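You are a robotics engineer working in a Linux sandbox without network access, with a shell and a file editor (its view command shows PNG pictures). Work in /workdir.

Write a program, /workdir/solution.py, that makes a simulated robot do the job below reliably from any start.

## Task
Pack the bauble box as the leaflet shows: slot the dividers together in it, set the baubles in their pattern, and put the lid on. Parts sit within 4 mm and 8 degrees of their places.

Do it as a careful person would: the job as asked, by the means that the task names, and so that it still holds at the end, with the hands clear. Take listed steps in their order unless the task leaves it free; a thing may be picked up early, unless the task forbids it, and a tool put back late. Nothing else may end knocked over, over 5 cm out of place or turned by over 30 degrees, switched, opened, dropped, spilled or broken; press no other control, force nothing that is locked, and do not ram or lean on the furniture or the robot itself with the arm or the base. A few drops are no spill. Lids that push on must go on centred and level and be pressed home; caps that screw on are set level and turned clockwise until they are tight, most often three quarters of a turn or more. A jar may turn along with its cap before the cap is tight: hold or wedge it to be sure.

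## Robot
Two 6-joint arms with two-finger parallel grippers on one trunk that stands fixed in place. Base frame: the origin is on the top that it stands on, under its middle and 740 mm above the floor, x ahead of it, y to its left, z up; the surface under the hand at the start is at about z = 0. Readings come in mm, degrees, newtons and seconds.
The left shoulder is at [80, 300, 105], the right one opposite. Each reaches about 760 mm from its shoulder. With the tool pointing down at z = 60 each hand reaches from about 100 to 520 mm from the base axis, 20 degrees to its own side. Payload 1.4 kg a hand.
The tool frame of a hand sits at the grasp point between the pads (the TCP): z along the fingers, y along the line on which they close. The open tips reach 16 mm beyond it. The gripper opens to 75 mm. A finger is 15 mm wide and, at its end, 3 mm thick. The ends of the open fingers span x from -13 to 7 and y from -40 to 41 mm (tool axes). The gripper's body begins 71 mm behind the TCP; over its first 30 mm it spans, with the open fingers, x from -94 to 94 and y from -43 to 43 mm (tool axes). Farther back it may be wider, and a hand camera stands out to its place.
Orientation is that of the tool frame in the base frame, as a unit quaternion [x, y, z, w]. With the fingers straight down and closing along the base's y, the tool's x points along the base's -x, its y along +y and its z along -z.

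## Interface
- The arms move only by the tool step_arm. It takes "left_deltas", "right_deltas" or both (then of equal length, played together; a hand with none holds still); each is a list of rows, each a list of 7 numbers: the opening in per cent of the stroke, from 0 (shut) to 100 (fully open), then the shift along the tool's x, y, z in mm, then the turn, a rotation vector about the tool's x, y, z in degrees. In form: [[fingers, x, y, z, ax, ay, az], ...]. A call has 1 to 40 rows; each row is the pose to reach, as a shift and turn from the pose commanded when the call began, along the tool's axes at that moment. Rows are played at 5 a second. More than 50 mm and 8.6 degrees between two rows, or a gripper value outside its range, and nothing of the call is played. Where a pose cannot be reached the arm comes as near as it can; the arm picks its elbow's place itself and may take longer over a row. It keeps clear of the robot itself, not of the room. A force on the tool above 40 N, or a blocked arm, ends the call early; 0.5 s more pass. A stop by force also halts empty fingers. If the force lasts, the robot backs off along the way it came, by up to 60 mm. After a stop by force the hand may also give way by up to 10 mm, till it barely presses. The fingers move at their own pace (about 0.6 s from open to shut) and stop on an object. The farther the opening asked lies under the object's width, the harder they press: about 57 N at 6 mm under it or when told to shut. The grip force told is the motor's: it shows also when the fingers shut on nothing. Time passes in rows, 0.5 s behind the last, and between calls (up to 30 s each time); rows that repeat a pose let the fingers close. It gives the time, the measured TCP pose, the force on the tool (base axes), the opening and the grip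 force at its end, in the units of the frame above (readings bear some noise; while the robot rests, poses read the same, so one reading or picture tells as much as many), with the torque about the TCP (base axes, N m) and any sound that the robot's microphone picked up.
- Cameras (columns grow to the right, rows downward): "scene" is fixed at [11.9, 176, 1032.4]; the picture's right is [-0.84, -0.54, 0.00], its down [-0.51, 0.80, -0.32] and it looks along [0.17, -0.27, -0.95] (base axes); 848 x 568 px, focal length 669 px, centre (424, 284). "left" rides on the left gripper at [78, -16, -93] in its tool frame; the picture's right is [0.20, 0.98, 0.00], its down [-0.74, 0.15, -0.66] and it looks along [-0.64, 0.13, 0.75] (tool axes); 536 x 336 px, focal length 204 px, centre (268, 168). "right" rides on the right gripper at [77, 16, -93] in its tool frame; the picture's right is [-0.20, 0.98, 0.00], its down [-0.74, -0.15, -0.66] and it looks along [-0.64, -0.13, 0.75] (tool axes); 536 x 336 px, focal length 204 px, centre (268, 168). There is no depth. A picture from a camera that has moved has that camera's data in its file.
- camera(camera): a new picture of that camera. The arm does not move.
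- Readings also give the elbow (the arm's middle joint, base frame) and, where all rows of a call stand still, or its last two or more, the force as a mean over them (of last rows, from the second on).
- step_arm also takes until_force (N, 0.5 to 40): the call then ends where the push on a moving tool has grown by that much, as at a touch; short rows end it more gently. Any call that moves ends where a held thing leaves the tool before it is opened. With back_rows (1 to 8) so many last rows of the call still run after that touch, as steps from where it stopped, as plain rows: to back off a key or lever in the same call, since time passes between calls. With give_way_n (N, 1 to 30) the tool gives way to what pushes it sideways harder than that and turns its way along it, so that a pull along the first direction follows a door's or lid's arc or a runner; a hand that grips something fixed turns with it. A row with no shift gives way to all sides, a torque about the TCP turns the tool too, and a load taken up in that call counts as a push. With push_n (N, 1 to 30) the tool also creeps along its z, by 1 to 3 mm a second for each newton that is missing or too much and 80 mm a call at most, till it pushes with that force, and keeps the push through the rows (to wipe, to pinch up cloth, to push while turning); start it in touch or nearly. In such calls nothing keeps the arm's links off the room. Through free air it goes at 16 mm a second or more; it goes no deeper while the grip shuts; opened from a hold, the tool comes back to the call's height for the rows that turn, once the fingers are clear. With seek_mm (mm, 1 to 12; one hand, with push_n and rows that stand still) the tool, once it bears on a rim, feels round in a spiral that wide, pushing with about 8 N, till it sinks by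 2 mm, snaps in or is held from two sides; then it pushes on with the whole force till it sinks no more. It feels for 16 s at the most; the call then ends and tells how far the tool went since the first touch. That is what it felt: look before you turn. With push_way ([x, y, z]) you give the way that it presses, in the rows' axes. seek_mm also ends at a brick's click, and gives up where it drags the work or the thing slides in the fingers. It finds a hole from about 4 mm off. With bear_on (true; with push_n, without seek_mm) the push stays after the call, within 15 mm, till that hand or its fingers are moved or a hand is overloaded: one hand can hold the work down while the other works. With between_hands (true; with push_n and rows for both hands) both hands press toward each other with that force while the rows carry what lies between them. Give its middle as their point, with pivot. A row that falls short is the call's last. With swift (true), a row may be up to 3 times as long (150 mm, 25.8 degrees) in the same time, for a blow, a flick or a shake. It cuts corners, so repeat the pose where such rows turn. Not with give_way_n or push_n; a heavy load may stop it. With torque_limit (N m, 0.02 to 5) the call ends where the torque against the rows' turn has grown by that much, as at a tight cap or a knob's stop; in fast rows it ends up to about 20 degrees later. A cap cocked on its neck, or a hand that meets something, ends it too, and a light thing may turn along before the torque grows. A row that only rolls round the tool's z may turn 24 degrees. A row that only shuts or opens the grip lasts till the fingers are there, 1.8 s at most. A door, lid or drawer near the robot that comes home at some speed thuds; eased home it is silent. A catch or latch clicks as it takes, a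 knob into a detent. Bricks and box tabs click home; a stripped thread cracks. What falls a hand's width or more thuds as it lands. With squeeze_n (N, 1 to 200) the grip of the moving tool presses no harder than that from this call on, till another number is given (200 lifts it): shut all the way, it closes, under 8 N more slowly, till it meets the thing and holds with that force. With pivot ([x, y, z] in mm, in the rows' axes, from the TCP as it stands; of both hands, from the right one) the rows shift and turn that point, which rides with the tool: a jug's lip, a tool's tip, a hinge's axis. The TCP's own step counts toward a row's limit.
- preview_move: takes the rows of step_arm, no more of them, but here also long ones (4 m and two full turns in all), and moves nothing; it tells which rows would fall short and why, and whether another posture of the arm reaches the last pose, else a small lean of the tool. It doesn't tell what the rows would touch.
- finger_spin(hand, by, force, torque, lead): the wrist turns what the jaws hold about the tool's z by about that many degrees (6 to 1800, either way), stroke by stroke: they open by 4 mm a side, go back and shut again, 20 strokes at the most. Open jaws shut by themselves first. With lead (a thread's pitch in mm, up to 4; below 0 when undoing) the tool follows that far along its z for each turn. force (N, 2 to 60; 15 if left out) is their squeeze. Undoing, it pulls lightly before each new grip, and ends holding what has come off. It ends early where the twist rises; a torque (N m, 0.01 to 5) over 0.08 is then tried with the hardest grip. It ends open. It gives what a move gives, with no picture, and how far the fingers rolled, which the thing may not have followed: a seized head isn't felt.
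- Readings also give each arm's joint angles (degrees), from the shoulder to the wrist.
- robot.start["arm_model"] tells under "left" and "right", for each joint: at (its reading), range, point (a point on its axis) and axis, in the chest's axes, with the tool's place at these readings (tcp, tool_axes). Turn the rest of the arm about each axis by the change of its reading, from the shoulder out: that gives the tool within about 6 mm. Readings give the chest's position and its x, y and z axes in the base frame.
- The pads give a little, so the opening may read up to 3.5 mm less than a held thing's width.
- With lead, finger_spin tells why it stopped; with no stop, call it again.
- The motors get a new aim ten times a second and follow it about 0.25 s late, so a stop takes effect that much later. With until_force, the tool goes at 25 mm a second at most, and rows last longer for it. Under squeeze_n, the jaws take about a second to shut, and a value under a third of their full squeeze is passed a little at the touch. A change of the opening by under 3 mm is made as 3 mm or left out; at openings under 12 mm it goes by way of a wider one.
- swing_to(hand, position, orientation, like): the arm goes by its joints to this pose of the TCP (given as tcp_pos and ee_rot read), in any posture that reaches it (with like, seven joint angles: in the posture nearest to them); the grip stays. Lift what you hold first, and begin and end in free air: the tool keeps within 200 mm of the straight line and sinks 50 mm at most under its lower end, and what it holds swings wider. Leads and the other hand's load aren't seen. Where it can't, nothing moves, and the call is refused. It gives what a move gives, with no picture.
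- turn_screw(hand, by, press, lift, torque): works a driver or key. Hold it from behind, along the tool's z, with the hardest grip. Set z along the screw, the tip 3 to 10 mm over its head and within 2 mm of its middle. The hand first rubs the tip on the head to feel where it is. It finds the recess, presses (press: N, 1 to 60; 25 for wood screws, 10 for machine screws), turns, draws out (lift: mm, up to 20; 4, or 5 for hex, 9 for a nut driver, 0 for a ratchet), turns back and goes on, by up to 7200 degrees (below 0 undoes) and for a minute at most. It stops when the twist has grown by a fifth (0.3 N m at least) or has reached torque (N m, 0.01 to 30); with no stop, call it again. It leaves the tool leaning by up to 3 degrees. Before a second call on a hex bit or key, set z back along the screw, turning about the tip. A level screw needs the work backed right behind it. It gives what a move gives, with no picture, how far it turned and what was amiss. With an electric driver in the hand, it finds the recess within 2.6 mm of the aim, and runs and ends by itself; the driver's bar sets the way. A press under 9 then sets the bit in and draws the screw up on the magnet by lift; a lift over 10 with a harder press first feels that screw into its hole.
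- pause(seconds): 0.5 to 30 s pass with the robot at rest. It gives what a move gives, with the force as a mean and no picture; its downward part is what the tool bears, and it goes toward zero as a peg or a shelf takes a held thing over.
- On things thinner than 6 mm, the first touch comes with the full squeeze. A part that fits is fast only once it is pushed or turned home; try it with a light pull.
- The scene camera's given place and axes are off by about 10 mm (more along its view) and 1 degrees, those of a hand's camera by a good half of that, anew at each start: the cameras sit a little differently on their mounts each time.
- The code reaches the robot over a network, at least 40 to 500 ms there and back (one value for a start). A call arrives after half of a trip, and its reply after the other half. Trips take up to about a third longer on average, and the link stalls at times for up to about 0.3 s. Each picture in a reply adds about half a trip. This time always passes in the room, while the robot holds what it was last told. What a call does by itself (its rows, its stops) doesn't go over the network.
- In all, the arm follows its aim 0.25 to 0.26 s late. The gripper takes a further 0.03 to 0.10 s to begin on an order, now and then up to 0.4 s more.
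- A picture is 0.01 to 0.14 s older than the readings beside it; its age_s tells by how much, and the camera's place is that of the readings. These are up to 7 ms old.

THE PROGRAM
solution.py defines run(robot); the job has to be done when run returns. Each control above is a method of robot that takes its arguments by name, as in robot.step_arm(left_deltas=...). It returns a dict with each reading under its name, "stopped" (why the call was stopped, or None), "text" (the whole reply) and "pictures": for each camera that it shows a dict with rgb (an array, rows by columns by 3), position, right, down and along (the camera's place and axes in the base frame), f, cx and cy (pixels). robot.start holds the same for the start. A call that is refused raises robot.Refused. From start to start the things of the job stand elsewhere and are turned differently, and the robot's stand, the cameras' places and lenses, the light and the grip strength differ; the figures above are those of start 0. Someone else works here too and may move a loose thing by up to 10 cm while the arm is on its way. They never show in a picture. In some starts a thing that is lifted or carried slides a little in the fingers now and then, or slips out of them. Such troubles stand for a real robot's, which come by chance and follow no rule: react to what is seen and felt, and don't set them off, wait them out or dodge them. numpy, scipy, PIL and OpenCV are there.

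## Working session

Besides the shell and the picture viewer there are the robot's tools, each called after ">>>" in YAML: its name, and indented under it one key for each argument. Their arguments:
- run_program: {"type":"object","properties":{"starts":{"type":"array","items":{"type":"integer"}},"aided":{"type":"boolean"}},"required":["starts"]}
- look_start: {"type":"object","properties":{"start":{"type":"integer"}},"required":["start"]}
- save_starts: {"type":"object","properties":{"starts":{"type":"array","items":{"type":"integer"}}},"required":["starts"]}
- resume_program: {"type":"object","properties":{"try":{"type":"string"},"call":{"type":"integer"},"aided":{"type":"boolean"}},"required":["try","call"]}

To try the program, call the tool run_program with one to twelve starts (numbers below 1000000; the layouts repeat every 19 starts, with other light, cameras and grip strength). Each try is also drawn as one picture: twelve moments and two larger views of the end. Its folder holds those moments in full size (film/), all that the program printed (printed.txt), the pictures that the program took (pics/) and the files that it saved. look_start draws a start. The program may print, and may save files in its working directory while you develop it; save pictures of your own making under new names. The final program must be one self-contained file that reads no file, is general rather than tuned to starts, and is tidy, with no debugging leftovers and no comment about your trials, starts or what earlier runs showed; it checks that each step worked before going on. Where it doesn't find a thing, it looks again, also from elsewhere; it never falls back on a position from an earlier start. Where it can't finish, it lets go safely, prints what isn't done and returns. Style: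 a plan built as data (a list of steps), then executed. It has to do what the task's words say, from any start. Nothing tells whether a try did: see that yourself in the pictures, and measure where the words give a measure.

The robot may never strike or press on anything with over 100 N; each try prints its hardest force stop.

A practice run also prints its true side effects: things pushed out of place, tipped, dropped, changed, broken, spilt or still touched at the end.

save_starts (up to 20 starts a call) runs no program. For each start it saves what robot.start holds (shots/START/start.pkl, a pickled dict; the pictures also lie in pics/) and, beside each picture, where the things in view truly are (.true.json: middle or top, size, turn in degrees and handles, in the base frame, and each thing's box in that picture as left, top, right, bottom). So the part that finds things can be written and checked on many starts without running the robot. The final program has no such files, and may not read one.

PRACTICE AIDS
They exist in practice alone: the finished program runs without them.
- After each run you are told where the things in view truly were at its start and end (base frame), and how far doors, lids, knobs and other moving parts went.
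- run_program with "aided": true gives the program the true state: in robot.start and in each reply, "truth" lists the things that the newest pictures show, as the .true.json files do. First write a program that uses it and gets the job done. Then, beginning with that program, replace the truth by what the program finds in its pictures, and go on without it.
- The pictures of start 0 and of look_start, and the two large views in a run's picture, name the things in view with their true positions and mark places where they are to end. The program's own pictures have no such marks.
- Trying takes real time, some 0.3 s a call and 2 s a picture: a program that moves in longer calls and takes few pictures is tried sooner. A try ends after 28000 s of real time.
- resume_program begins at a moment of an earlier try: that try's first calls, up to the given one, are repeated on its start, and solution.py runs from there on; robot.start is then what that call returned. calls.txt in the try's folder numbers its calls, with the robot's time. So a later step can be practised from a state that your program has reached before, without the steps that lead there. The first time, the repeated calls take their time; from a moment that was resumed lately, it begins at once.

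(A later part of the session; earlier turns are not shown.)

>>> run_program:
  starts: [330,331,332,333,334,335,336,337,338,339,340,347]

```text
start 330: the program ran to its end; ended at 796 s after 514 calls; force stops 0; side effects: none; picture: runs/063_start330/film.png
truly, at the start (base frame, mm): bauble box middle [317.0, 126.0, 27.0], turned -9.0 degrees; red divider middle [417.0, 384.0, 26.0], turned -93.0 degrees; red divider middle [465.0, 381.0, 26.0], turned -93.0 degrees; green divider middle [412.0, -120.0, 26.0], turned -90.0 degrees; green divider middle [460.0, -120.0, 26.0], turned -90.0 degrees; silver bauble middle [166.0, -232.0, 21.0], turned 159.0 degrees; gold bauble middle [354.0, -184.0, 33.0], turned -90.0 degrees; gold bauble middle [292.0, -56.0, 33.0], turned -90.0 degrees; red bauble middle [446.0, -264.0, 18.0], turned -180.0 degrees; red bauble middle [291.0, -123.0, 33.0], turned 0.0 degrees; red bauble middle [292.0, -184.0, 33.0], turned -90.0 degrees; red bauble middle [354.0, -120.0, 33.0], turned -90.0 degrees; window lid middle [261.0, 338.0, 37.0], turned 110.0 degrees; parts board middle [345.0, 388.0, 8.0], turned -93.0 degrees; parts board middle [340.0, -120.0, 8.0], turned -90.0 degrees; box leaflet middle [613.0, 136.0, 133.0], turned -90.0 degrees
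truly, at the end (base frame, mm): bauble box middle [311.0, 124.0, 27.0], turned -9.0 degrees; red divider middle [315.0, 147.0, 24.0], turned 171.0 degrees; red divider middle [308.0, 102.0, 24.0], turned 171.0 degrees; green divider middle [334.0, 121.0, 24.0], turned -99.0 degrees; green divider middle [288.0, 128.0, 24.0], turned -99.0 degrees; silver bauble middle [312.0, 126.0, 25.0], turned -151.0 degrees; gold bauble middle [318.0, 170.0, 25.0], turned 105.0 degrees; gold bauble middle [303.0, 78.0, 25.0], turned 157.0 degrees; gold bauble middle [357.0, 118.0, 25.0], turned -49.0 degrees; gold bauble middle [264.0, 132.0, 25.0], turned -60.0 degrees; red bauble middle [272.0, 178.0, 25.0], turned -49.0 degrees; red bauble middle [257.0, 86.0, 25.0], turned -19.0 degrees; red bauble middle [365.0, 162.0, 25.0], turned -49.0 degrees; red bauble middle [349.0, 70.0, 25.0], turned -69.0 degrees; window lid middle [310.0, 124.0, 58.0], turned 81.0 degrees; parts board middle [345.0, 388.0, 8.0], turned -93.0 degrees
The box is packed.

start 331: the program ran to its end; ended at 884 s after 486 calls; force stops 0; side effects: none; picture: runs/063_start331/film.png
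truly, at the start (base frame, mm): bauble box middle [350.0, 145.0, 27.0], turned -93.0 degrees; red divider middle [407.0, 364.0, 26.0], turned -93.0 degrees; red divider middle [455.0, 361.0, 26.0], turned -93.0 degrees; green divider middle [412.0, -120.0, 26.0], turned -90.0 degrees; green divider middle [460.0, -120.0, 26.0], turned -90.0 degrees; silver bauble middle [164.0, -152.0, 21.0], turned -4.0 degrees; gold bauble middle [135.0, -7.0, 21.0], turned -165.0 degrees; gold bauble middle [166.0, -81.0, 21.0], turned -167.0 degrees; gold bauble middle [354.0, -184.0, 33.0], turned -90.0 degrees; gold bauble middle [292.0, -56.0, 33.0], turned -90.0 degrees; red bauble middle [292.0, -120.0, 33.0], turned -90.0 degrees; red bauble middle [354.0, -56.0, 33.0], turned -90.0 degrees; red bauble middle [292.0, -184.0, 33.0], turned -90.0 degrees; red bauble middle [354.0, -120.0, 33.0], turned -90.0 degrees; window lid middle [267.0, 396.0, 37.0], turned -150.0 degrees; parts board middle [335.0, 368.0, 8.0], turned -93.0 degrees
truly, at the end (base frame, mm): bauble box middle [345.0, 150.0, 27.0], turned -93.0 degrees; red divider middle [368.0, 149.0, 24.0], turned 87.0 degrees; red divider middle [323.0, 151.0, 24.0], turned 87.0 degrees; green divider middle [344.0, 127.0, 24.0], turned -3.0 degrees; green divider middle [347.0, 173.0, 24.0], turned -3.0 degrees; silver bauble middle [345.0, 149.0, 25.0], turned 42.0 degrees; gold bauble middle [297.0, 153.0, 25.0], turned -126.0 degrees; gold bauble middle [343.0, 103.0, 25.0], turned -128.0 degrees; gold bauble middle [392.0, 147.0, 25.0], turned -55.0 degrees; gold bauble middle [347.0, 197.0, 25.0], turned -54.0 degrees; red bauble middle [296.0, 107.0, 25.0], turned -64.0 degrees; red bauble middle [299.0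, 201.0, 25.0], turned -70.0 degrees; red bauble middle [392.0, 195.0, 25.0], turned -43.0 degrees; red bauble middle [388.0, 101.0, 25.0], turned -74.0 degrees; window lid middle [345.0, 151.0, 58.0], turned 177.0 degrees; parts board middle [335.0, 368.0, 8.0], turned -93.0 degrees
gold bauble at the fourth side: the gold bauble at the fourth side doesn't sit right
The box is packed.

start 332: the program ran to its end; ended at 859 s after 517 calls; force stops 0; side effects: none; picture: runs/063_start332/film.png
truly, at the start (base frame, mm): bauble box middle [277.0, 138.0, 27.0], turned 124.0 degrees; red divider middle [415.0, 405.0, 26.0], turned -78.0 degrees; red divider middle [462.0, 415.0, 26.0], turned -78.0 degrees; green divider middle [418.0, -111.0, 26.0], turned -90.0 degrees; green divider middle [466.0, -111.0, 26.0], turned -90.0 degrees; silver bauble middle [132.0, -198.0, 21.0], turned -92.0 degrees; gold bauble middle [158.0, -131.0, 21.0], turned 3.0 degrees; gold bauble middle [137.0, -58.0, 21.0], turned 165.0 degrees; gold bauble middle [406.0, -264.0, 17.0], turned 95.0 degrees; gold bauble middle [297.0, -48.0, 33.0], turned -90.0 degrees; red bauble middle [298.0, -112.0, 33.0], turned -90.0 degrees; red bauble middle [359.0, -48.0, 33.0], turned -90.0 degrees; red bauble middle [298.0, -176.0, 33.0], turned -90.0 degrees; red bauble middle [360.0, -112.0, 33.0], turned -90.0 degrees; window lid middle [282.0, 474.0, 37.0], turned 161.0 degrees; parts board middle [345.0, 391.0, 8.0], turned -78.0 degrees
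truly, at the end (base frame, mm): bauble box middle [269.0, 139.0, 27.0], turned 123.0 degrees; red divider middle [289.0, 152.0, 24.0], turned 123.0 degrees; red divider middle [250.0, 127.0, 24.0], turned 123.0 degrees; green divider middle [282.0, 120.0, 24.0], turned -146.0 degrees; green divider middle [257.0, 159.0, 24.0], turned -147.0 degrees; silver bauble middle [269.0, 139.0, 25.0], turned -8.0 degrees; gold bauble middle [295.0, 100.0, 25.0], turned 39.0 degrees; gold bauble middle [230.0, 114.0, 25.0], turned -163.0 degrees; gold bauble middle [309.0, 165.0, 25.0], turned 86.0 degrees; gold bauble middle [245.0, 178.0, 25.0], turned -67.0 degrees; red bauble middle [254.0, 74.0, 25.0], turned -67.0 degrees; red bauble middle [204.0, 153.0, 25.0], turned -95.0 degrees; red bauble middle [282.0, 204.0, 25.0], turned -87.0 degrees; red bauble middle [333.0, 127.0, 25.0], turned -77.0 degrees; window lid middle [270.0, 139.0, 58.0], turned 123.0 degrees; parts board middle [345.0, 391.0, 8.0], turned -78.0 degrees
The box is packed.

start 333: the program ran to its end; ended at 944 s after 529 calls; force stops 0; side effects: none; picture: runs/063_start333/film.png
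truly, at the start (base frame, mm): bauble box middle [291.0, 159.0, 27.0], turned 156.0 degrees; red divider middle [363.0, 397.0, 26.0], turned -84.0 degrees; red divider middle [411.0, 402.0, 26.0], turned -84.0 degrees; green divider middle [362.0, -120.0, 26.0], turned -90.0 degrees; green divider middle [410.0, -120.0, 26.0], turned -90.0 degrees; silver bauble middle [116.0, -158.0, 21.0], turned 53.0 degrees; gold bauble middle [180.0, -56.0, 33.0], turned -90.0 degrees; gold bauble middle [113.0, -43.0, 21.0], turned 131.0 degrees; gold bauble middle [304.0, -184.0, 33.0], turned -90.0 degrees; gold bauble middle [242.0, -56.0, 33.0], turned -90.0 degrees; red bauble middle [403.0, -276.0, 17.0], turned -142.0 degrees; red bauble middle [354.0, 29.0, 18.0], turned -90.0 degrees; red bauble middle [242.0, -184.0, 33.0], turned -90.0 degrees; red bauble middle [304.0, -120.0, 33.0], turned -90.0 degrees; window lid middle [240.0, 384.0, 37.0], turned -84.0 degrees; parts board middle [291.0, 389.0, 8.0], turned -84.0 degrees
truly, at the end (base frame, mm): bauble box middle [284.0, 155.0, 27.0], turned 157.0 degrees; red divider middle [293.0, 176.0, 24.0], turned 157.0 degrees; red divider middle [275.0, 133.0, 24.0], turned 157.0 degrees; green divider middle [305.0, 146.0, 24.0], turned -113.0 degrees; green divider middle [263.0, 164.0, 24.0], turned -114.0 degrees; silver bauble middle [284.0, 155.0, 25.0], turned 67.0 degrees; gold bauble middle [264.0, 110.0, 25.0], turned -63.0 degrees; gold bauble middle [327.0, 135.0, 25.0], turned 178.0 degrees; gold bauble middle [303.0, 196.0, 25.0], turned -54.0 degrees; gold bauble middle [241.0, 173.0, 25.0], turned -65.0 degrees; red bauble middle [259.0, 216.0, 25.0], turned -67.0 degrees; red bauble middle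 [222.0, 129.0, 25.0], turned -93.0 degrees; red bauble middle [345.0, 179.0, 25.0], turned -41.0 degrees; red bauble middle [308.0, 94.0, 25.0], turned -79.0 degrees; window lid middle [284.0, 155.0, 58.0], turned -114.0 degrees; parts board middle [291.0, 389.0, 8.0], turned -84.0 degrees
The box is packed.

start 334: the program ran to its end; ended at 1052 s after 553 calls; force stops 0; side effects: none; picture: runs/063_start334/film.png
truly, at the start (base frame, mm): bauble box middle [261.0, 35.0, 27.0], turned 75.0 degrees; red divider middle [402.0, 289.0, 26.0], turned -100.0 degrees; red divider middle [449.0, 280.0, 26.0], turned -100.0 degrees; green divider middle [412.0, -220.0, 26.0], turned -90.0 degrees; green divider middle [460.0, -220.0, 26.0], turned -90.0 degrees; silver bauble middle [142.0, -327.0, 21.0], turned -100.0 degrees; gold bauble middle [230.0, -156.0, 33.0], turned -90.0 degrees; gold bauble middle [156.0, -201.0, 21.0], turned -38.0 degrees; gold bauble middle [354.0, -284.0, 33.0], turned -90.0 degrees; gold bauble middle [292.0, -156.0, 33.0], turned -90.0 degrees; red bauble middle [292.0, -220.0, 33.0], turned -90.0 degrees; red bauble middle [449.0, -61.0, 17.0], turned -162.0 degrees; red bauble middle [292.0, -284.0, 33.0], turned -90.0 degrees; red bauble middle [394.0, -387.0, 17.0], turned -127.0 degrees; window lid middle [288.0, 366.0, 37.0], turned 113.0 degrees; parts board middle [331.0, 301.0, 8.0], turned -100.0 degrees
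truly, at the end (base frame, mm): bauble box middle [265.0, 37.0, 27.0], turned 75.0 degrees; red divider middle [287.0, 31.0, 24.0], turned 75.0 degrees; red divider middle [242.0, 43.0, 24.0], turned 75.0 degrees; green divider middle [258.0, 15.0, 24.0], turned -15.0 degrees; green divider middle [271.0, 59.0, 24.0], turned -14.0 degrees; silver bauble middle [264.0, 38.0, 25.0], turned -67.0 degrees; gold bauble middle [219.0, 50.0, 25.0], turned -74.0 degrees; gold bauble middle [254.0, -7.0, 25.0], turned -2.0 degrees; gold bauble middle [310.0, 25.0, 25.0], turned -35.0 degrees; gold bauble middle [277.0, 83.0, 25.0], turned -56.0 degrees; red bauble middle [207.0, 5.0, 25.0], turned -45.0 degrees; red bauble middle [232.0, 96.0, 25.0], turned -57.0 degrees; red bauble middle [297.0, -20.0, 25.0], turned -35.0 degrees; red bauble middle [322.0, 70.0, 25.0], turned -68.0 degrees; window lid middle [265.0, 37.0, 58.0], turned 75.0 degrees; parts board middle [331.0, 301.0, 8.0], turned -100.0 degrees
silver bauble in the middle: the fingers don't get down to the silver bauble
The box is packed.

start 335: the program ran to its end; ended at 909 s after 571 calls; force stops 0; side effects: none; picture: runs/063_start335/film.png
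truly, at the start (base frame, mm): bauble box middle [272.0, 119.0, 27.0], turned -51.0 degrees; red divider middle [411.0, 365.0, 26.0], turned -90.0 degrees; red divider middle [459.0, 365.0, 26.0], turned -90.0 degrees; green divider middle [412.0, -120.0, 26.0], turned -90.0 degrees; green divider middle [460.0, -120.0, 26.0], turned -90.0 degrees; silver bauble middle [136.0, -201.0, 17.0], turned 107.0 degrees; gold bauble middle [152.0, -32.0, 21.0], turned 128.0 degrees; gold bauble middle [145.0, -114.0, 21.0], turned 112.0 degrees; gold bauble middle [470.0, -273.0, 18.0], turned 125.0 degrees; gold bauble middle [292.0, -56.0, 33.0], turned -90.0 degrees; red bauble middle [292.0, -120.0, 33.0], turned -90.0 degrees; red bauble middle [354.0, -56.0, 33.0], turned -90.0 degrees; red bauble middle [292.0, -184.0, 33.0], turned -90.0 degrees; red bauble middle [354.0, -120.0, 33.0], turned -90.0 degrees; window lid middle [274.0, 456.0, 37.0], turned 8.0 degrees; parts board middle [339.0, 365.0, 8.0], turned -90.0 degrees
truly, at the end (base frame, mm): bauble box middle [265.0, 121.0, 27.0], turned -52.0 degrees; red divider middle [282.0, 135.0, 24.0], turned 129.0 degrees; red divider middle [246.0, 107.0, 24.0], turned 129.0 degrees; green divider middle [279.0, 103.0, 24.0], turned -141.0 degrees; green divider middle [250.0, 139.0, 24.0], turned -142.0 degrees; silver bauble middle [263.0, 122.0, 25.0], turned -40.0 degrees; gold bauble middle [235.0, 158.0, 25.0], turned 156.0 degrees; gold bauble middle [294.0, 84.0, 25.0], turned 149.0 degrees; gold bauble middle [301.0, 151.0, 25.0], turned -130.0 degrees; gold bauble middle [228.0, 93.0, 25.0], turned -82.0 degrees; red bauble middle [256.0, 55.0, 25.0], turned -71.0 degrees; red bauble middle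 [200.0, 128.0, 25.0], turned -67.0 degrees; red bauble middle [272.0, 187.0, 25.0], turned -52.0 degrees; red bauble middle [332.0, 115.0, 25.0], turned -72.0 degrees; window lid middle [264.0, 121.0, 58.0], turned -52.0 degrees; parts board middle [339.0, 365.0, 8.0], turned -90.0 degrees
The box is packed.

start 336: the program ran to its end; ended at 801 s after 454 calls; force stops 0; side effects: none; picture: runs/063_start336/film.png
truly, at the start (base frame, mm): bauble box middle [341.0, 234.0, 27.0], turned 111.0 degrees; red divider middle [429.0, 470.0, 26.0], turned -87.0 degrees; red divider middle [477.0, 473.0, 26.0], turned -87.0 degrees; green divider middle [421.0, -59.0, 26.0], turned -89.0 degrees; green divider middle [469.0, -58.0, 26.0], turned -89.0 degrees; silver bauble middle [172.0, -94.0, 21.0], turned -64.0 degrees; gold bauble middle [162.0, -29.0, 21.0], turned -62.0 degrees; gold bauble middle [239.0, -61.0, 33.0], turned -89.0 degrees; gold bauble middle [363.0, -123.0, 33.0], turned -89.0 degrees; gold bauble middle [300.0, 4.0, 33.0], turned -89.0 degrees; red bauble middle [301.0, -60.0, 33.0], turned -89.0 degrees; red bauble middle [362.0, 5.0, 33.0], turned -89.0 degrees; red bauble middle [301.0, -124.0, 33.0], turned -89.0 degrees; red bauble middle [363.0, -59.0, 33.0], turned -89.0 degrees; window lid middle [269.0, 558.0, 33.0], turned -75.0 degrees; parts board middle [357.0, 466.0, 8.0], turned -87.0 degrees
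truly, at the end (base frame, mm): bauble box middle [338.0, 238.0, 27.0], turned 110.0 degrees; red divider middle [360.0, 245.0, 24.0], turned 110.0 degrees; red divider middle [316.0, 230.0, 24.0], turned 110.0 degrees; green divider middle [346.0, 216.0, 24.0], turned 20.0 degrees; green divider middle [331.0, 259.0, 24.0], turned 19.0 degrees; silver bauble middle [337.0, 238.0, 25.0], turned -5.0 degrees; gold bauble middle [293.0, 222.0, 25.0], turned -15.0 degrees; gold bauble middle [354.0, 193.0, 25.0], turned -51.0 degrees; gold bauble middle [381.0, 255.0, 25.0], turned -55.0 degrees; gold bauble middle [322.0, 282.0, 25.0], turned -40.0 degrees; red bauble middle [308.0, 178.0, 25.0], turned -50.0 degrees; red bauble middle [277.0, 266.0, 25.0], turned -58.0 degrees; red bauble middle [365.0, 299.0, 25.0], turned -28.0 degrees; red bauble middle [396.0, 211.0, 25.0], turned -62.0 degrees; window lid middle [338.0, 238.0, 58.0], turned -160.0 degrees; parts board middle [357.0, 466.0, 8.0], turned -87.0 degrees
red bauble in the fourth corner: the red bauble in the fourth corner doesn't sit right
The box is packed.

start 337: the program ran to its end; ended at 696 s after 460 calls; force stops 0; side effects: none; picture: runs/063_start337/film.png
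truly, at the start (base frame, mm): bauble box middle [326.0, 212.0, 27.0], turned 29.0 degrees; red divider middle [426.0, 465.0, 26.0], turned -92.0 degrees; red divider middle [474.0, 463.0, 26.0], turned -92.0 degrees; green divider middle [416.0, -51.0, 26.0], turned -89.0 degrees; green divider middle [464.0, -51.0, 26.0], turned -89.0 degrees; silver bauble middle [234.0, -118.0, 33.0], turned -89.0 degrees; gold bauble middle [166.0, -8.0, 21.0], turned -114.0 degrees; gold bauble middle [146.0, -119.0, 21.0], turned -124.0 degrees; gold bauble middle [358.0, -116.0, 33.0], turned -89.0 degrees; gold bauble middle [295.0, 11.0, 33.0], turned -89.0 degrees; red bauble middle [296.0, -53.0, 33.0], turned -89.0 degrees; red bauble middle [357.0, 12.0, 33.0], turned -89.0 degrees; red bauble middle [296.0, -117.0, 33.0], turned -89.0 degrees; red bauble middle [358.0, -52.0, 33.0], turned -89.0 degrees; window lid middle [285.0, 560.0, 34.0], turned 161.0 degrees; parts board middle [354.0, 468.0, 8.0], turned -92.0 degrees
truly, at the end (base frame, mm): bauble box middle [318.0, 213.0, 27.0], turned 30.0 degrees; red divider middle [330.0, 193.0, 24.0], turned -150.0 degrees; red divider middle [307.0, 233.0, 24.0], turned -150.0 degrees; green divider middle [298.0, 202.0, 24.0], turned -61.0 degrees; green divider middle [338.0, 224.0, 24.0], turned -61.0 degrees; silver bauble middle [317.0, 213.0, 25.0], turned -38.0 degrees; gold bauble middle [295.0, 253.0, 25.0], turned -54.0 degrees; gold bauble middle [341.0, 173.0, 25.0], turned -64.0 degrees; gold bauble middle [277.0, 189.0, 25.0], turned -90.0 degrees; gold bauble middle [359.0, 237.0, 25.0], turned -52.0 degrees; red bauble middle [253.0, 230.0, 25.0], turned -60.0 degrees; red bauble middle [335.0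, 277.0, 25.0], turned -33.0 degrees; red bauble middle [381.0, 196.0, 25.0], turned -51.0 degrees; red bauble middle [300.0, 149.0, 25.0], turned -89.0 degrees; window lid middle [318.0, 214.0, 58.0], turned 120.0 degrees; parts board middle [354.0, 468.0, 8.0], turned -92.0 degrees
The box is packed.

start 338: the program ran to its end; ended at 948 s after 607 calls; force stops 0; side effects: none; picture: runs/063_start338/film.png
truly, at the start (base frame, mm): bauble box middle [369.0, 133.0, 27.0], turned -171.0 degrees; red divider middle [405.0, 382.0, 26.0], turned -76.0 degrees; red divider middle [452.0, 394.0, 26.0], turned -76.0 degrees; green divider middle [422.0, -117.0, 26.0], turned -92.0 degrees; green divider middle [470.0, -119.0, 26.0], turned -92.0 degrees; silver bauble middle [148.0, -163.0, 21.0], turned -68.0 degrees; gold bauble middle [243.0, -45.0, 33.0], turned -92.0 degrees; gold bauble middle [187.0, -31.0, 21.0], turned -132.0 degrees; gold bauble middle [362.0, -178.0, 33.0], turned -92.0 degrees; gold bauble middle [305.0, -48.0, 33.0], turned -92.0 degrees; red bauble middle [302.0, -112.0, 33.0], turned -92.0 degrees; red bauble middle [367.0, -50.0, 33.0], turned -92.0 degrees; red bauble middle [329.0, -269.0, 17.0], turned 57.0 degrees; red bauble middle [399.0, -274.0, 17.0], turned -20.0 degrees; window lid middle [265.0, 344.0, 37.0], turned 33.0 degrees; parts board middle [335.0, 366.0, 8.0], turned -76.0 degrees
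truly, at the end (base frame, mm): bauble box middle [367.0, 121.0, 27.0], turned -170.0 degrees; red divider middle [371.0, 99.0, 24.0], turned 10.0 degrees; red divider middle [363.0, 144.0, 24.0], turned 10.0 degrees; green divider middle [344.0, 117.0, 24.0], turned -80.0 degrees; green divider middle [390.0, 126.0, 24.0], turned -80.0 degrees; silver bauble middle [366.0, 122.0, 25.0], turned 21.0 degrees; gold bauble middle [359.0, 168.0, 25.0], turned -54.0 degrees; gold bauble middle [320.0, 114.0, 25.0], turned -101.0 degrees; gold bauble middle [376.0, 74.0, 25.0], turned -85.0 degrees; gold bauble middle [414.0, 129.0, 25.0], turned -72.0 degrees; red bauble middle [312.0, 159.0, 25.0], turned -43.0 degrees; red bauble middle [405.0, 176.0, 25.0], turned -62.0 degrees; red bauble middle [329.0, 66.0, 25.0], turned 50.0 degrees; red bauble middle [421.0, 83.0, 25.0], turned -154.0 degrees; window lid middle [368.0, 121.0, 58.0], turned 10.0 degrees; parts board middle [335.0, 366.0, 8.0], turned -76.0 degrees
The box is packed.

start 339: the program ran to its end; ended at 729 s after 440 calls; force stops 0; side effects: none; picture: runs/063_start339/film.png
truly, at the start (base frame, mm): bauble box middle [270.0, 130.0, 27.0], turned 58.0 degrees; red divider middle [374.0, 398.0, 26.0], turned -92.0 degrees; red divider middle [421.0, 396.0, 26.0], turned -92.0 degrees; green divider middle [376.0, -93.0, 26.0], turned -88.0 degrees; green divider middle [424.0, -92.0, 26.0], turned -88.0 degrees; silver bauble middle [116.0, -161.0, 21.0], turned -128.0 degrees; gold bauble middle [192.0, -35.0, 33.0], turned -88.0 degrees; gold bauble middle [97.0, 3.0, 21.0], turned 30.0 degrees; gold bauble middle [320.0, -159.0, 33.0], turned -88.0 degrees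; gold bauble middle [254.0, -33.0, 33.0], turned -88.0 degrees; red bauble middle [256.0, -97.0, 33.0], turned -88.0 degrees; red bauble middle [316.0, -31.0, 33.0], turned -88.0 degrees; red bauble middle [258.0, -161.0, 33.0], turned -88.0 degrees; red bauble middle [318.0, -95.0, 33.0], turned -88.0 degrees; window lid middle [218.0, 404.0, 37.0], turned -167.0 degrees; parts board middle [302.0, 400.0, 8.0], turned -92.0 degrees
truly, at the end (base frame, mm): bauble box middle [270.0, 123.0, 27.0], turned 58.0 degrees; red divider middle [290.0, 111.0, 24.0], turned -122.0 degrees; red divider middle [251.0, 136.0, 24.0], turned -122.0 degrees; green divider middle [258.0, 104.0, 24.0], turned 148.0 degrees; green divider middle [283.0, 143.0, 24.0], turned -33.0 degrees; silver bauble middle [270.0, 124.0, 25.0], turned -110.0 degrees; gold bauble middle [230.0, 148.0, 25.0], turned -59.0 degrees; gold bauble middle [245.0, 84.0, 25.0], turned 129.0 degrees; gold bauble middle [311.0, 101.0, 25.0], turned -61.0 degrees; gold bauble middle [295.0, 163.0, 25.0], turned -61.0 degrees; red bauble middle [253.0, 188.0, 25.0], turned -61.0 degrees; red bauble middle [204.0, 109.0, 25.0], turned -91.0 degrees; red bauble middle [335.0, 138.0, 25.0], turned -60.0 degrees; red bauble middle [286.0, 60.0, 25.0], turned -70.0 degrees; window lid middle [271.0, 124.0, 58.0], turned 148.0 degrees; parts board middle [302.0, 400.0, 8.0], turned -92.0 degrees
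The box is packed.

start 340: the program ran to its end; ended at 1281 s after 646 calls; force stops 0; side effects: none; picture: runs/063_start340/film.png
truly, at the start (base frame, mm): bauble box middle [271.0, 139.0, 27.0], turned -17.0 degrees; red divider middle [426.0, 385.0, 26.0], turned -87.0 degrees; red divider middle [473.0, 387.0, 26.0], turned -87.0 degrees; green divider middle [412.0, -120.0, 26.0], turned -90.0 degrees; green divider middle [460.0, -120.0, 26.0], turned -90.0 degrees; silver bauble middle [173.0, -160.0, 21.0], turned -8.0 degrees; gold bauble middle [146.0, -232.0, 21.0], turned 61.0 degrees; gold bauble middle [153.0, -26.0, 21.0], turned -169.0 degrees; gold bauble middle [468.0, 34.0, 17.0], turned -154.0 degrees; gold bauble middle [292.0, -56.0, 33.0], turned -90.0 degrees; red bauble middle [325.0, 32.0, 17.0], turned -180.0 degrees; red bauble middle [354.0, -56.0, 33.0], turned -90.0 degrees; red bauble middle [379.0, -276.0, 17.0], turned -40.0 degrees; red bauble middle [354.0, -120.0, 33.0], turned -90.0 degrees; window lid middle [285.0, 461.0, 36.0], turned -131.0 degrees; parts board middle [354.0, 381.0, 8.0], turned -87.0 degrees
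truly, at the end (base frame, mm): bauble box middle [266.0, 138.0, 27.0], turned -16.0 degrees; red divider middle [273.0, 159.0, 24.0], turned 164.0 degrees; red divider middle [260.0, 115.0, 24.0], turned -16.0 degrees; green divider middle [289.0, 131.0, 24.0], turned -106.0 degrees; green divider middle [244.0, 144.0, 24.0], turned -107.0 degrees; silver bauble middle [266.0, 138.0, 25.0], turned 26.0 degrees; gold bauble middle [280.0, 182.0, 25.0], turned 134.0 degrees; gold bauble middle [222.0, 149.0, 25.0], turned -133.0 degrees; gold bauble middle [311.0, 124.0, 25.0], turned 139.0 degrees; gold bauble middle [253.0, 93.0, 25.0], turned -87.0 degrees; red bauble middle [208.0, 105.0, 25.0], turned 170.0 degrees; red bauble middle [298.0, 81.0, 25.0], turned -80.0 degrees; red bauble middle [235.0, 194.0, 25.0], turned -122.0 degrees; red bauble middle [323.0, 169.0, 25.0], turned -67.0 degrees; window lid middle [266.0, 137.0, 58.0], turned 164.0 degrees; parts board middle [354.0, 381.0, 8.0], turned -87.0 degrees
The box is packed.

start 347: the program ran to its end; ended at 1440 s after 685 calls; force stops 0; side effects: none; picture: runs/063_start347/film.png
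truly, at the start (base frame, mm): bauble box middle [352.0, 47.0, 27.0], turned 83.0 degrees; red divider middle [416.0, 294.0, 26.0], turned -91.0 degrees; red divider middle [464.0, 293.0, 26.0], turned -91.0 degrees; green divider middle [412.0, -220.0, 26.0], turned -90.0 degrees; green divider middle [460.0, -220.0, 26.0], turned -90.0 degrees; silver bauble middle [135.0, -336.0, 17.0], turned -61.0 degrees; gold bauble middle [164.0, -188.0, 21.0], turned 59.0 degrees; gold bauble middle [230.0, -220.0, 33.0], turned -90.0 degrees; gold bauble middle [354.0, -284.0, 33.0], turned -90.0 degrees; gold bauble middle [292.0, -156.0, 33.0], turned -90.0 degrees; red bauble middle [292.0, -220.0, 33.0], turned -90.0 degrees; red bauble middle [354.0, -156.0, 33.0], turned -90.0 degrees; red bauble middle [292.0, -284.0, 33.0], turned -90.0 degrees; red bauble middle [354.0, -220.0, 33.0], turned -90.0 degrees; window lid middle [267.0, 263.0, 37.0], turned 86.0 degrees; parts board middle [344.0, 296.0, 8.0], turned -91.0 degrees
truly, at the end (base frame, mm): bauble box middle [349.0, 54.0, 27.0], turned 82.0 degrees; red divider middle [371.0, 51.0, 24.0], turned -98.0 degrees; red divider middle [327.0, 58.0, 24.0], turned -98.0 degrees; green divider middle [346.0, 31.0, 24.0], turned 170.0 degrees; green divider middle [352.0, 77.0, 24.0], turned 172.0 degrees; silver bauble middle [349.0, 55.0, 25.0], turned 42.0 degrees; gold bauble middle [303.0, 62.0, 25.0], turned 103.0 degrees; gold bauble middle [343.0, 8.0, 25.0], turned -68.0 degrees; gold bauble middle [390.0, 43.0, 25.0], turned -40.0 degrees; gold bauble middle [355.0, 101.0, 25.0], turned -70.0 degrees; red bauble middle [297.0, 14.0, 25.0], turned -56.0 degrees; red bauble middle [308.0, 108.0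, 25.0], turned -50.0 degrees; red bauble middle [403.0, 96.0, 25.0], turned -47.0 degrees; red bauble middle [390.0, 3.0, 25.0], turned -52.0 degrees; window lid middle [350.0, 54.0, 58.0], turned 82.0 degrees; parts board middle [344.0, 296.0, 8.0], turned -91.0 degrees
gold bauble at the fourth side: the gold bauble has slipped out
gold bauble at the fourth side: the gold bauble at the fourth side doesn't sit right
gold bauble at the fourth side: the gold bauble at the fourth side doesn't sit right
gold bauble at the fourth side: the gold bauble at the fourth side doesn't sit right
gold bauble at the fourth side: the gold bauble at the fourth side doesn't sit right
gold bauble at the fourth side: the gold bauble at the fourth side doesn't sit right
Not done: gold bauble at the fourth side
```

```bash
cd /workdir; cat > tmp/end063.txt <<'E'
330: bauble box middle [311.0, 124.0, 27.0], turned -9.0 degrees; red divider middle [315.0, 147.0, 24.0], turned 171.0 degrees; red divider middle [308.0, 102.0, 24.0], turned 171.0 degrees; green divider middle [334.0, 121.0, 24.0], turned -99.0 degrees; green divider middle [288.0, 128.0, 24.0], turned -99.0 degrees; silver bauble middle [312.0, 126.0, 25.0], turned -151.0 degrees; gold bauble middle [318.0, 170.0, 25.0], turned 105.0 degrees; gold bauble middle [303.0, 78.0, 25.0], turned 157.0 degrees; gold bauble middle [357.0, 118.0, 25.0], turned -49.0 degrees; gold bauble middle [264.0, 132.0, 25.0], turned -60.0 degrees; red bauble middle [272.0, 178.0, 25.0], turned -49.0 degrees; red bauble middle [257.0, 86.0, 25.0], turned -19.0 degrees; red bauble middle [365.0, 162.0, 25.0], turned -49.0 degrees; red bauble middle [349.0, 70.0, 25.0], turned -69.0 degrees; window lid middle [310.0, 124.0, 58.0], turned 81.0 degrees
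331: bauble box middle [345.0, 150.0, 27.0], turned -93.0 degrees; red divider middle [368.0, 149.0, 24.0], turned 87.0 degrees; red divider middle [323.0, 151.0, 24.0], turned 87.0 degrees; green divider middle [344.0, 127.0, 24.0], turned -3.0 degrees; green divider middle [347.0, 173.0, 24.0], turned -3.0 degrees; silver bauble middle [345.0, 149.0, 25.0], turned 42.0 degrees; gold bauble middle [297.0, 153.0, 25.0], turned -126.0 degrees; gold bauble middle [343.0, 103.0, 25.0], turned -128.0 degrees; gold bauble middle [392.0, 147.0, 25.0], turned -55.0 degrees; gold bauble middle [347.0, 197.0, 25.0], turned -54.0 degrees; red bauble middle [296.0, 107.0, 25.0], turned -64.0 degrees; red bauble middle [299.0, 201.0, 25.0], turned -70.0 degrees; red bauble middle [392.0, 195.0, 25.0], turned -43.0 degrees; red bauble middle [388.0, 101.0, 25.0], turned -74.0 degrees; window lid middle [345.0, 151.0, 58.0], turned 177.0 degrees
332: bauble box middle [269.0, 139.0, 27.0], turned 123.0 degrees; red divider middle [289.0, 152.0, 24.0], turned 123.0 degrees; red divider middle [250.0, 127.0, 24.0], turned 123.0 degrees; green divider middle [282.0, 120.0, 24.0], turned -146.0 degrees; green divider middle [257.0, 159.0, 24.0], turned -147.0 degrees; silver bauble middle [269.0, 139.0, 25.0], turned -8.0 degrees; gold bauble middle [295.0, 100.0, 25.0], turned 39.0 degrees; gold bauble middle [230.0, 114.0, 25.0], turned -163.0 degrees; gold bauble middle [309.0, 165.0, 25.0], turned 86.0 degrees; gold bauble middle [245.0, 178.0, 25.0], turned -67.0 degrees; red bauble middle [254.0, 74.0, 25.0], turned -67.0 degrees; red bauble middle [204.0, 153.0, 25.0], turned -95.0 degrees; red bauble middle [282.0, 204.0, 25.0], turned -87.0 degrees; red bauble middle [333.0, 127.0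, 25.0], turned -77.0 degrees; window lid middle [270.0, 139.0, 58.0], turned 123.0 degrees
333: bauble box middle [284.0, 155.0, 27.0], turned 157.0 degrees; red divider middle [293.0, 176.0, 24.0], turned 157.0 degrees; red divider middle [275.0, 133.0, 24.0], turned 157.0 degrees; green divider middle [305.0, 146.0, 24.0], turned -113.0 degrees; green divider middle [263.0, 164.0, 24.0], turned -114.0 degrees; silver bauble middle [284.0, 155.0, 25.0], turned 67.0 degrees; gold bauble middle [264.0, 110.0, 25.0], turned -63.0 degrees; gold bauble middle [327.0, 135.0, 25.0], turned 178.0 degrees; gold bauble middle [303.0, 196.0, 25.0], turned -54.0 degrees; gold bauble middle [241.0, 173.0, 25.0], turned -65.0 degrees; red bauble middle [259.0, 216.0, 25.0], turned -67.0 degrees; red bauble middle [222.0, 129.0, 25.0], turned -93.0 degrees; red bauble middle [345.0, 179.0, 25.0], turned -41.0 degrees; red bauble middle [308.0, 94.0, 25.0], turned -79.0 degrees; window lid middle [284.0, 155.0, 58.0], turned -114.0 degrees
334: bauble box middle [265.0, 37.0, 27.0], turned 75.0 degrees; red divider middle [287.0, 31.0, 24.0], turned 75.0 degrees; red divider middle [242.0, 43.0, 24.0], turned 75.0 degrees; green divider middle [258.0, 15.0, 24.0], turned -15.0 degrees; green divider middle [271.0, 59.0, 24.0], turned -14.0 degrees; silver bauble middle [264.0, 38.0, 25.0], turned -67.0 degrees; gold bauble middle [219.0, 50.0, 25.0], turned -74.0 degrees; gold bauble middle [254.0, -7.0, 25.0], turned -2.0 degrees; gold bauble middle [310.0, 25.0, 25.0], turned -35.0 degrees; gold bauble middle [277.0, 83.0, 25.0], turned -56.0 degrees; red bauble middle [207.0, 5.0, 25.0], turned -45.0 degrees; red bauble middle [232.0, 96.0, 25.0], turned -57.0 degrees; red bauble middle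 [297.0, -20.0, 25.0], turned -35.0 degrees; red bauble middle [322.0, 70.0, 25.0], turned -68.0 degrees; window lid middle [265.0, 37.0, 58.0], turned 75.0 degrees
335: bauble box middle [265.0, 121.0, 27.0], turned -52.0 degrees; red divider middle [282.0, 135.0, 24.0], turned 129.0 degrees; red divider middle [246.0, 107.0, 24.0], turned 129.0 degrees; green divider middle [279.0, 103.0, 24.0], turned -141.0 degrees; green divider middle [250.0, 139.0, 24.0], turned -142.0 degrees; silver bauble middle [263.0, 122.0, 25.0], turned -40.0 degrees; gold bauble middle [235.0, 158.0, 25.0], turned 156.0 degrees; gold bauble middle [294.0, 84.0, 25.0], turned 149.0 degrees; gold bauble middle [301.0, 151.0, 25.0], turned -130.0 degrees; gold bauble middle [228.0, 93.0, 25.0], turned -82.0 degrees; red bauble middle [256.0, 55.0, 25.0], turned -71.0 degrees; red bauble middle [200.0, 128.0, 25.0], turned -67.0 degrees; red bauble middle [272.0, 187.0, 25.0], turned -52.0 degrees; red bauble middle [332.0, 115.0, 25.0], turned -72.0 degrees; window lid middle [264.0, 121.0, 58.0], turned -52.0 degrees
336: bauble box middle [338.0, 238.0, 27.0], turned 110.0 degrees; red divider middle [360.0, 245.0, 24.0], turned 110.0 degrees; red divider middle [316.0, 230.0, 24.0], turned 110.0 degrees; green divider middle [346.0, 216.0, 24.0], turned 20.0 degrees; green divider middle [331.0, 259.0, 24.0], turned 19.0 degrees; silver bauble middle [337.0, 238.0, 25.0], turned -5.0 degrees; gold bauble middle [293.0, 222.0, 25.0], turned -15.0 degrees; gold bauble middle [354.0, 193.0, 25.0], turned -51.0 degrees; gold bauble middle [381.0, 255.0, 25.0], turned -55.0 degrees; gold bauble middle [322.0, 282.0, 25.0], turned -40.0 degrees; red bauble middle [308.0, 178.0, 25.0], turned -50.0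 degrees; red bauble middle [277.0, 266.0, 25.0], turned -58.0 degrees; red bauble middle [365.0, 299.0, 25.0], turned -28.0 degrees; red bauble middle [396.0, 211.0, 25.0], turned -62.0 degrees; window lid middle [338.0, 238.0, 58.0], turned -160.0 degrees
337: bauble box middle [318.0, 213.0, 27.0], turned 30.0 degrees; red divider middle [330.0, 193.0, 24.0], turned -150.0 degrees; red divider middle [307.0, 233.0, 24.0], turned -150.0 degrees; green divider middle [298.0, 202.0, 24.0], turned -61.0 degrees; green divider middle [338.0, 224.0, 24.0], turned -61.0 degrees; silver bauble middle [317.0, 213.0, 25.0], turned -38.0 degrees; gold bauble middle [295.0, 253.0, 25.0], turned -54.0 degrees; gold bauble middle [341.0, 173.0, 25.0], turned -64.0 degrees; gold bauble middle [277.0, 189.0, 25.0], turned -90.0 degrees; gold bauble middle [359.0, 237.0, 25.0], turned -52.0 degrees; red bauble middle [253.0, 230.0, 25.0], turned -60.0 degrees; red bauble middle [335.0, 277.0, 25.0], turned -33.0 degrees; red bauble middle [381.0, 196.0, 25.0], turned -51.0 degrees; red bauble middle [300.0, 149.0, 25.0], turned -89.0 degrees; window lid middle [318.0, 214.0, 58.0], turned 120.0 degrees
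338: bauble box middle [367.0, 121.0, 27.0], turned -170.0 degrees; red divider middle [371.0, 99.0, 24.0], turned 10.0 degrees; red divider middle [363.0, 144.0, 24.0], turned 10.0 degrees; green divider middle [344.0, 117.0, 24.0], turned -80.0 degrees; green divider middle [390.0, 126.0, 24.0], turned -80.0 degrees; silver bauble middle [366.0, 122.0, 25.0], turned 21.0 degrees; gold bauble middle [359.0, 168.0, 25.0], turned -54.0 degrees; gold bauble middle [320.0, 114.0, 25.0], turned -101.0 degrees; gold bauble middle [376.0, 74.0, 25.0], turned -85.0 degrees; gold bauble middle [414.0, 129.0, 25.0], turned -72.0 degrees; red bauble middle [312.0, 159.0, 25.0], turned -43.0 degrees; red bauble middle [405.0, 176.0, 25.0], turned -62.0 degrees; red bauble middle [329.0, 66.0, 25.0], turned 50.0 degrees; red bauble middle [421.0, 83.0, 25.0], turned -154.0 degrees; window lid middle [368.0, 121.0, 58.0], turned 10.0 degrees
339: bauble box middle [270.0, 123.0, 27.0], turned 58.0 degrees; red divider middle [290.0, 111.0, 24.0], turned -122.0 degrees; red divider middle [251.0, 136.0, 24.0], turned -122.0 degrees; green divider middle [258.0, 104.0, 24.0], turned 148.0 degrees; green divider middle [283.0, 143.0, 24.0], turned -33.0 degrees; silver bauble middle [270.0, 124.0, 25.0], turned -110.0 degrees; gold bauble middle [230.0, 148.0, 25.0], turned -59.0 degrees; gold bauble middle [245.0, 84.0, 25.0], turned 129.0 degrees; gold bauble middle [311.0, 101.0, 25.0], turned -61.0 degrees; gold bauble middle [295.0, 163.0, 25.0], turned -61.0 degrees; red bauble middle [253.0, 188.0, 25.0], turned -61.0 degrees; red bauble middle [204.0, 109.0, 25.0], turned -91.0 degrees; red bauble middle [335.0, 138.0, 25.0], turned -60.0 degrees; red bauble middle [286.0, 60.0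, 25.0], turned -70.0 degrees; window lid middle [271.0, 124.0, 58.0], turned 148.0 degrees
340: bauble box middle [266.0, 138.0, 27.0], turned -16.0 degrees; red divider middle [273.0, 159.0, 24.0], turned 164.0 degrees; red divider middle [260.0, 115.0, 24.0], turned -16.0 degrees; green divider middle [289.0, 131.0, 24.0], turned -106.0 degrees; green divider middle [244.0, 144.0, 24.0], turned -107.0 degrees; silver bauble middle [266.0, 138.0, 25.0], turned 26.0 degrees; gold bauble middle [280.0, 182.0, 25.0], turned 134.0 degrees; gold bauble middle [222.0, 149.0, 25.0], turned -133.0 degrees; gold bauble middle [311.0, 124.0, 25.0], turned 139.0 degrees; gold bauble middle [253.0, 93.0, 25.0], turned -87.0 degrees; red bauble middle [208.0, 105.0, 25.0], turned 170.0 degrees; red bauble middle [298.0, 81.0, 25.0], turned -80.0 degrees; red bauble middle [235.0, 194.0, 25.0], turned -122.0 degrees; red bauble middle [323.0, 169.0, 25.0], turned -67.0 degrees; window lid middle [266.0, 137.0, 58.0], turned 164.0 degrees
347: bauble box middle [349.0, 54.0, 27.0], turned 82.0 degrees; red divider middle [371.0, 51.0, 24.0], turned -98.0 degrees; red divider middle [327.0, 58.0, 24.0], turned -98.0 degrees; green divider middle [346.0, 31.0, 24.0], turned 170.0 degrees; green divider middle [352.0, 77.0, 24.0], turned 172.0 degrees; silver bauble middle [349.0, 55.0, 25.0], turned 42.0 degrees; gold bauble middle [303.0, 62.0, 25.0], turned 103.0 degrees; gold bauble middle [343.0, 8.0, 25.0], turned -68.0 degrees; gold bauble middle [390.0, 43.0, 25.0], turned -40.0 degrees; gold bauble middle [355.0, 101.0, 25.0], turned -70.0 degrees; red bauble middle [297.0, 14.0, 25.0], turned -56.0 degrees; red bauble middle [308.0, 108.0, 25.0], turned -50.0 degrees; red bauble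 middle [403.0, 96.0, 25.0], turned -47.0 degrees; red bauble middle [390.0, 3.0, 25.0], turned -52.0 degrees; window lid middle [350.0, 54.0, 58.0], turned 82.0 degrees
E
python3 tmp/check_end.py tmp/end063.txt; sed -n 200,420p src/things.py
```

```text
330 9 {'divider': np.float64(1.4), 'bauble': np.float64(2.2), 'lid': np.float64(1.0)} {'divider': [24.0], 'bauble': [25.0], 'lid': [58.0]} yaw 0
331 9 {'divider': np.float64(1.5), 'bauble': np.float64(2.5), 'lid': np.float64(1.0)} {'divider': [24.0], 'bauble': [25.0], 'lid': [58.0]} yaw 0
332 9 {'divider': np.float64(1.1), 'bauble': np.float64(2.1), 'lid': np.float64(1.0)} {'divider': [24.0], 'bauble': [25.0], 'lid': [58.0]} yaw 1.0
333 9 {'divider': np.float64(0.7), 'bauble': np.float64(2.4), 'lid': 0} {'divider': [24.0], 'bauble': [25.0], 'lid': [58.0]} yaw 1.0
334 9 {'divider': np.float64(1.2), 'bauble': np.float64(1.8), 'lid': 0} {'divider': [24.0], 'bauble': [25.0], 'lid': [58.0]} yaw 1.0
335 9 {'divider': np.float64(1.6), 'bauble': np.float64(2.3), 'lid': np.float64(1.0)} {'divider': [24.0], 'bauble': [25.0], 'lid': [58.0]} yaw 1.0
336 9 {'divider': np.float64(1.5), 'bauble': np.float64(2.5), 'lid': 0} {'divider': [24.0], 'bauble': [25.0], 'lid': [58.0]} yaw 1.0
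337 9 {'divider': np.float64(0.8), 'bauble': np.float64(1.2), 'lid': np.float64(1.0)} {'divider': [24.0], 'bauble': [25.0], 'lid': [58.0]} yaw 1.0
338 9 {'divider': np.float64(1.1), 'bauble': np.float64(1.4), 'lid': np.float64(1.0)} {'divider': [24.0], 'bauble': [25.0], 'lid': [58.0]} yaw 0
339 9 {'divider': np.float64(1.1), 'bauble': np.float64(3.1), 'lid': np.float64(1.4)} {'divider': [24.0], 'bauble': [25.0], 'lid': [58.0]} yaw 1.0
340 9 {'divider': np.float64(1.7), 'bauble': np.float64(2.5), 'lid': np.float64(1.0)} {'divider': [24.0], 'bauble': [25.0], 'lid': [58.0]} yaw 1.0
347 9 {'divider': np.float64(1.5), 'bauble': np.float64(7.1), 'lid': np.float64(1.0)} {'divider': [24.0], 'bauble': [25.0], 'lid': [58.0]} yaw 2.0
        ends, earlier = np.outer([-1, 1], [60.0 if self.colour == "red" else LANE, 0, 0]), []
        for _ in range(3):
            self.pose = place
            view, box = world.look_at_box(apply(place, DIVIDER_HEIGHT * UP), (200, 240, 290), self.sights(), earlier)
            earlier.append(view.sight)
            self.pose = box @ place
            if self.fit_top(view) and np.abs(apply(inverse(box @ place) @ self.pose, ends)[:, 2]).max() < 3.5:
                return True
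        return False


class Bauble(Thing):
    NAME, JAWS, DISTANCES = "bauble", Jaws(22.0, 18.0, 12, 5.0, 13.0), (150, 175, 200, 240, 290)
    SAME = frame(rz(np.arange(0.0, 360.0, 10.0)))
    COVER = np.array([[0, 0, 0, BALL]], float)
    CORNERS = (BALL + 1) * unit(grid(*[(-1, -0.4, 0.4, 1)] * 3).T)
    SPOTS, UNDER_FINGERS = grid(*[(-7, 7)] * 3).T, 19.8

    def __init__(self, colour, pose, doubt):
        super().__init__(colour, pose, doubt)
        self.evidence = np.zeros(len(CAP_AXES))

    @classmethod
    def find(cls, world, view, colour):
        return [cls(colour, frame(None, sphere.centre), sphere.doubt / 2)
                for sphere in find_spheres(view, colour, world.open_ground(view, cls)) if world.rested(sphere)]

    @property
    def axis(self):
        return self.pose[:3, 2]

    def merge(self, other):
        turn, shifted = self.pose[:3, :3], super().merge(other)
        self.pose = frame(turn, self.place)
        if shifted:
            self.lay(other.pose)
        return shifted

    def lay(self, pose):
        super().lay(pose)
        self.evidence = np.zeros(len(CAP_AXES))

    @staticmethod
    def solids(pose):
        return [ball(pose[:3, 3], BALL), ball(apply(pose, 19.5 * UP), 6.0)]

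    @property
    def tilt(self):
        return angle_between(self.axis, UP)

    def sights(self):
        """From above at first; then toward the cap, which can be placed well only against the ball."""
        return -unit(1.1 * UP + self.axis)[None]

    def refit(self, world, view):
        """Measures its place, and adds to the evidence on where its cap points."""
        boxed = world.in_box(self.place)
        sphere = Sphere(view, self.place, self.colour, 0.3, world.hider(view), boxed)
        if world.rested(sphere):
            self.merge(Bauble(self.colour, frame(None, sphere.centre), sphere.doubt / 2))
        elif boxed and occupant(view, self.place, world.hider(view)) == self.colour:
            sphere.centre = self.place
        else:
            return False
        if not boxed or angle_between(sphere.ray, -UP) < 30.0:
            self.evidence = self.evidence + cap_evidence(sphere, 24.0 if boxed else 34.0)
        axis = best_axis(self.evidence) if self.evidence.any() else self.axis
        upright = angle_between(axis, UP) < (5.0 if world.rest_height(self.place) in (IN_DIMPLE, IN_BOX) else 15.0)
        self.pose, self.doubt = frame(turn_onto(UP if upright else axis), sphere.centre), sphere.doubt / 2
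        return True

    def sure(self):
        return self.evidence.max() > 1.7

    @staticmethod
    def holds():
        """Holds by the cap, with the fingers' corners down on the ball, and their costs."""
        pitch = np.arange(10.0, 56.0, 5.0)
        back, height = np.interp(pitch, [30, 45, 55], [4.7, 2.8, 1.0]), np.interp(pitch, [15, 25], [17.2, 16.7])
        turn = hand_turn(0 * pitch, pitch)
        holds = frame(turn, np.c_[-back, 0 * back, height] - turn @ (FINGER_END * [1, 0, 1]))
        return holds, ((pitch - 15) / 8) ** 2

    def clamped(self, in_hand):
        """The fingers' corners tip it away from themselves a little."""
        return frame(ry(1.0) @ in_hand[:3, :3], in_hand[:3, 3])

    def in_hand(self, view, guess):
        """The held bauble in the tool frame; where it hangs by its cap, some of a shift comes from a swing."""
        centre, by_cap = apply(view.tool, guess[:3, 3]), view.opening < self.JAWS.most
        sphere = Sphere(view, centre, self.colour, 0.3)
        if sphere.support < 0.5 or sphere.filled < 0.5:
            return guess
        along = (centre - sphere.free) @ sphere.ray * sphere.doubt ** 2 / (sphere.doubt ** 2 + 1.0)
        if by_cap:
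            spoke = sphere.free + along * sphere.ray - apply(view.tool, FINGER_END * [1, 0, 1])
            short = (self.UNDER_FINGERS - np.linalg.norm(spoke)) / max(unit(spoke) @ sphere.ray, 0.4)
            along += 0.3 * np.clip(short, -3, 3)
        seen = apply(inverse(view.tool), sphere.free + along * sphere.ray)
        return frame(ry(0.6 * by_cap * np.cross(seen - guess[:3, 3], guess[:3, 2])[1]) @ guess[:3, :3], seen)

    @staticmethod
    def set_in(arm, put):
        return come_down(arm, moved(put, 1.0 * UP), 42.0, 10.0)

    def sits(self, world, place):
        """Whether it stands upright in the middle of its cell."""
        evidence, offsets, earlier = 0.0, [], []
        for _ in range(3):
            view, box = world.look_at_box(place[:3, 3], self.DISTANCES, earlier=earlier)
            earlier.append(view.sight)
            self.lay(box @ place)
            sphere = Sphere(view, self.place, self.colour, 0.3, world.hider(view), True)
            sphere.centre = sphere.at_height(self.place[2], 0.0)
            evidence = evidence + cap_evidence(sphere, 16.0)
            offsets.append(np.linalg.norm(sphere.centre - self.place))
            if evidence.max() > 1.5 and angle_between(best_axis(evidence), UP) < 5.5 and np.mean(offsets) < 3.4:
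                return True
        return False


class Lid(Thing):
    NAME, JAWS, DISTANCES = "lid", Jaws(44.0, 36.0, 40, 18.0, 27.0), (220, 260, 310)
    SAME, HEADROOM = frame(rz([0.0, 90.0, 180.0, 270.0])), 38.0
    COVER = np.array([[x, y, 10, 10] for x in np.linspace(-67, 67, 5) for y in np.linspace(-67, 67, 5)], float)
    CORNERS = np.vstack([[KNOB_HEIGHT * UP + KNOB * grid(*[(-1, 1)] * 3).T],
                         apply(SAME, grid((LID_WINDOW, LID_HALF), (-LID_HALF, LID_HALF), (0, LID_TOP)).T),
                         apply(SAME, grid((0, LID_HALF), (-RIBBON, RIBBON), (LID_TOP - 2, LID_TOP)).T)])
    SPOTS = apply(SAME, [[68, y, LID_TOP] for y in (-50, -25, 25, 50)]).reshape(-1, 3)

    @classmethod
    def find(cls, world, view, colour):
        fit = find_lid(view)
        return [] if fit is None else [cls(colour, fit.place, np.linalg.norm(fit.pose[:3, 3]) / 200)]

    def same_as(self, other):
        return True

    @staticmethod
    def solids(pose):
        return [block(pose, (LID_HALF, LID_HALF), LID_TOP), ball(apply(pose, KNOB_HEIGHT * UP), KNOB)]

    def refit(self, world, view):
        fit = fit_lid(view, self.pose, (4, 4, 6, 10, 10, 6))
        if fit is not None:
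            self.pose = fit.place
        return fit is not None

    @staticmethod
    def holds():
        """Holds by the knob, and their costs."""
        heading, pitch = grid(range(0, 90, 10), range(0, 41, 5))
        turn = hand_turn(heading, pitch)
        return frame(turn, KNOB_HEIGHT * UP - turn @ [0.0, 0.0, 8.0]), pitch / 6

    def in_hand(self, view, guess):
        fit = fit_lid(view, view.tool @ guess, (6, 6, 6, 5, 5, 5))
        return guess if fit is None else inverse(view.tool) @ fit.place

    @staticmethod
    def set_in(arm, put):
        return slide_home(arm, put, 22.0, 10.0, 22.0, 4.0)

    def sits(self, world, place):
        """Whether it lies level, as deep as it goes."""
        self.pose, earlier = world.box @ place, []
        for _ in range(3):
            view = world.look_at(apply(self.pose, LID_TOP * UP), self.DISTANCES, earlier=earlier)
            earlier.append(view.sight)
            if self.refit(world, view):
                corners = apply(self.pose @ self.SAME, [LID_HALF, LID_HALF, 0.0])[:, 2] - place[2, 3]
                return np.abs(corners).max() < 3.5
        return False
```

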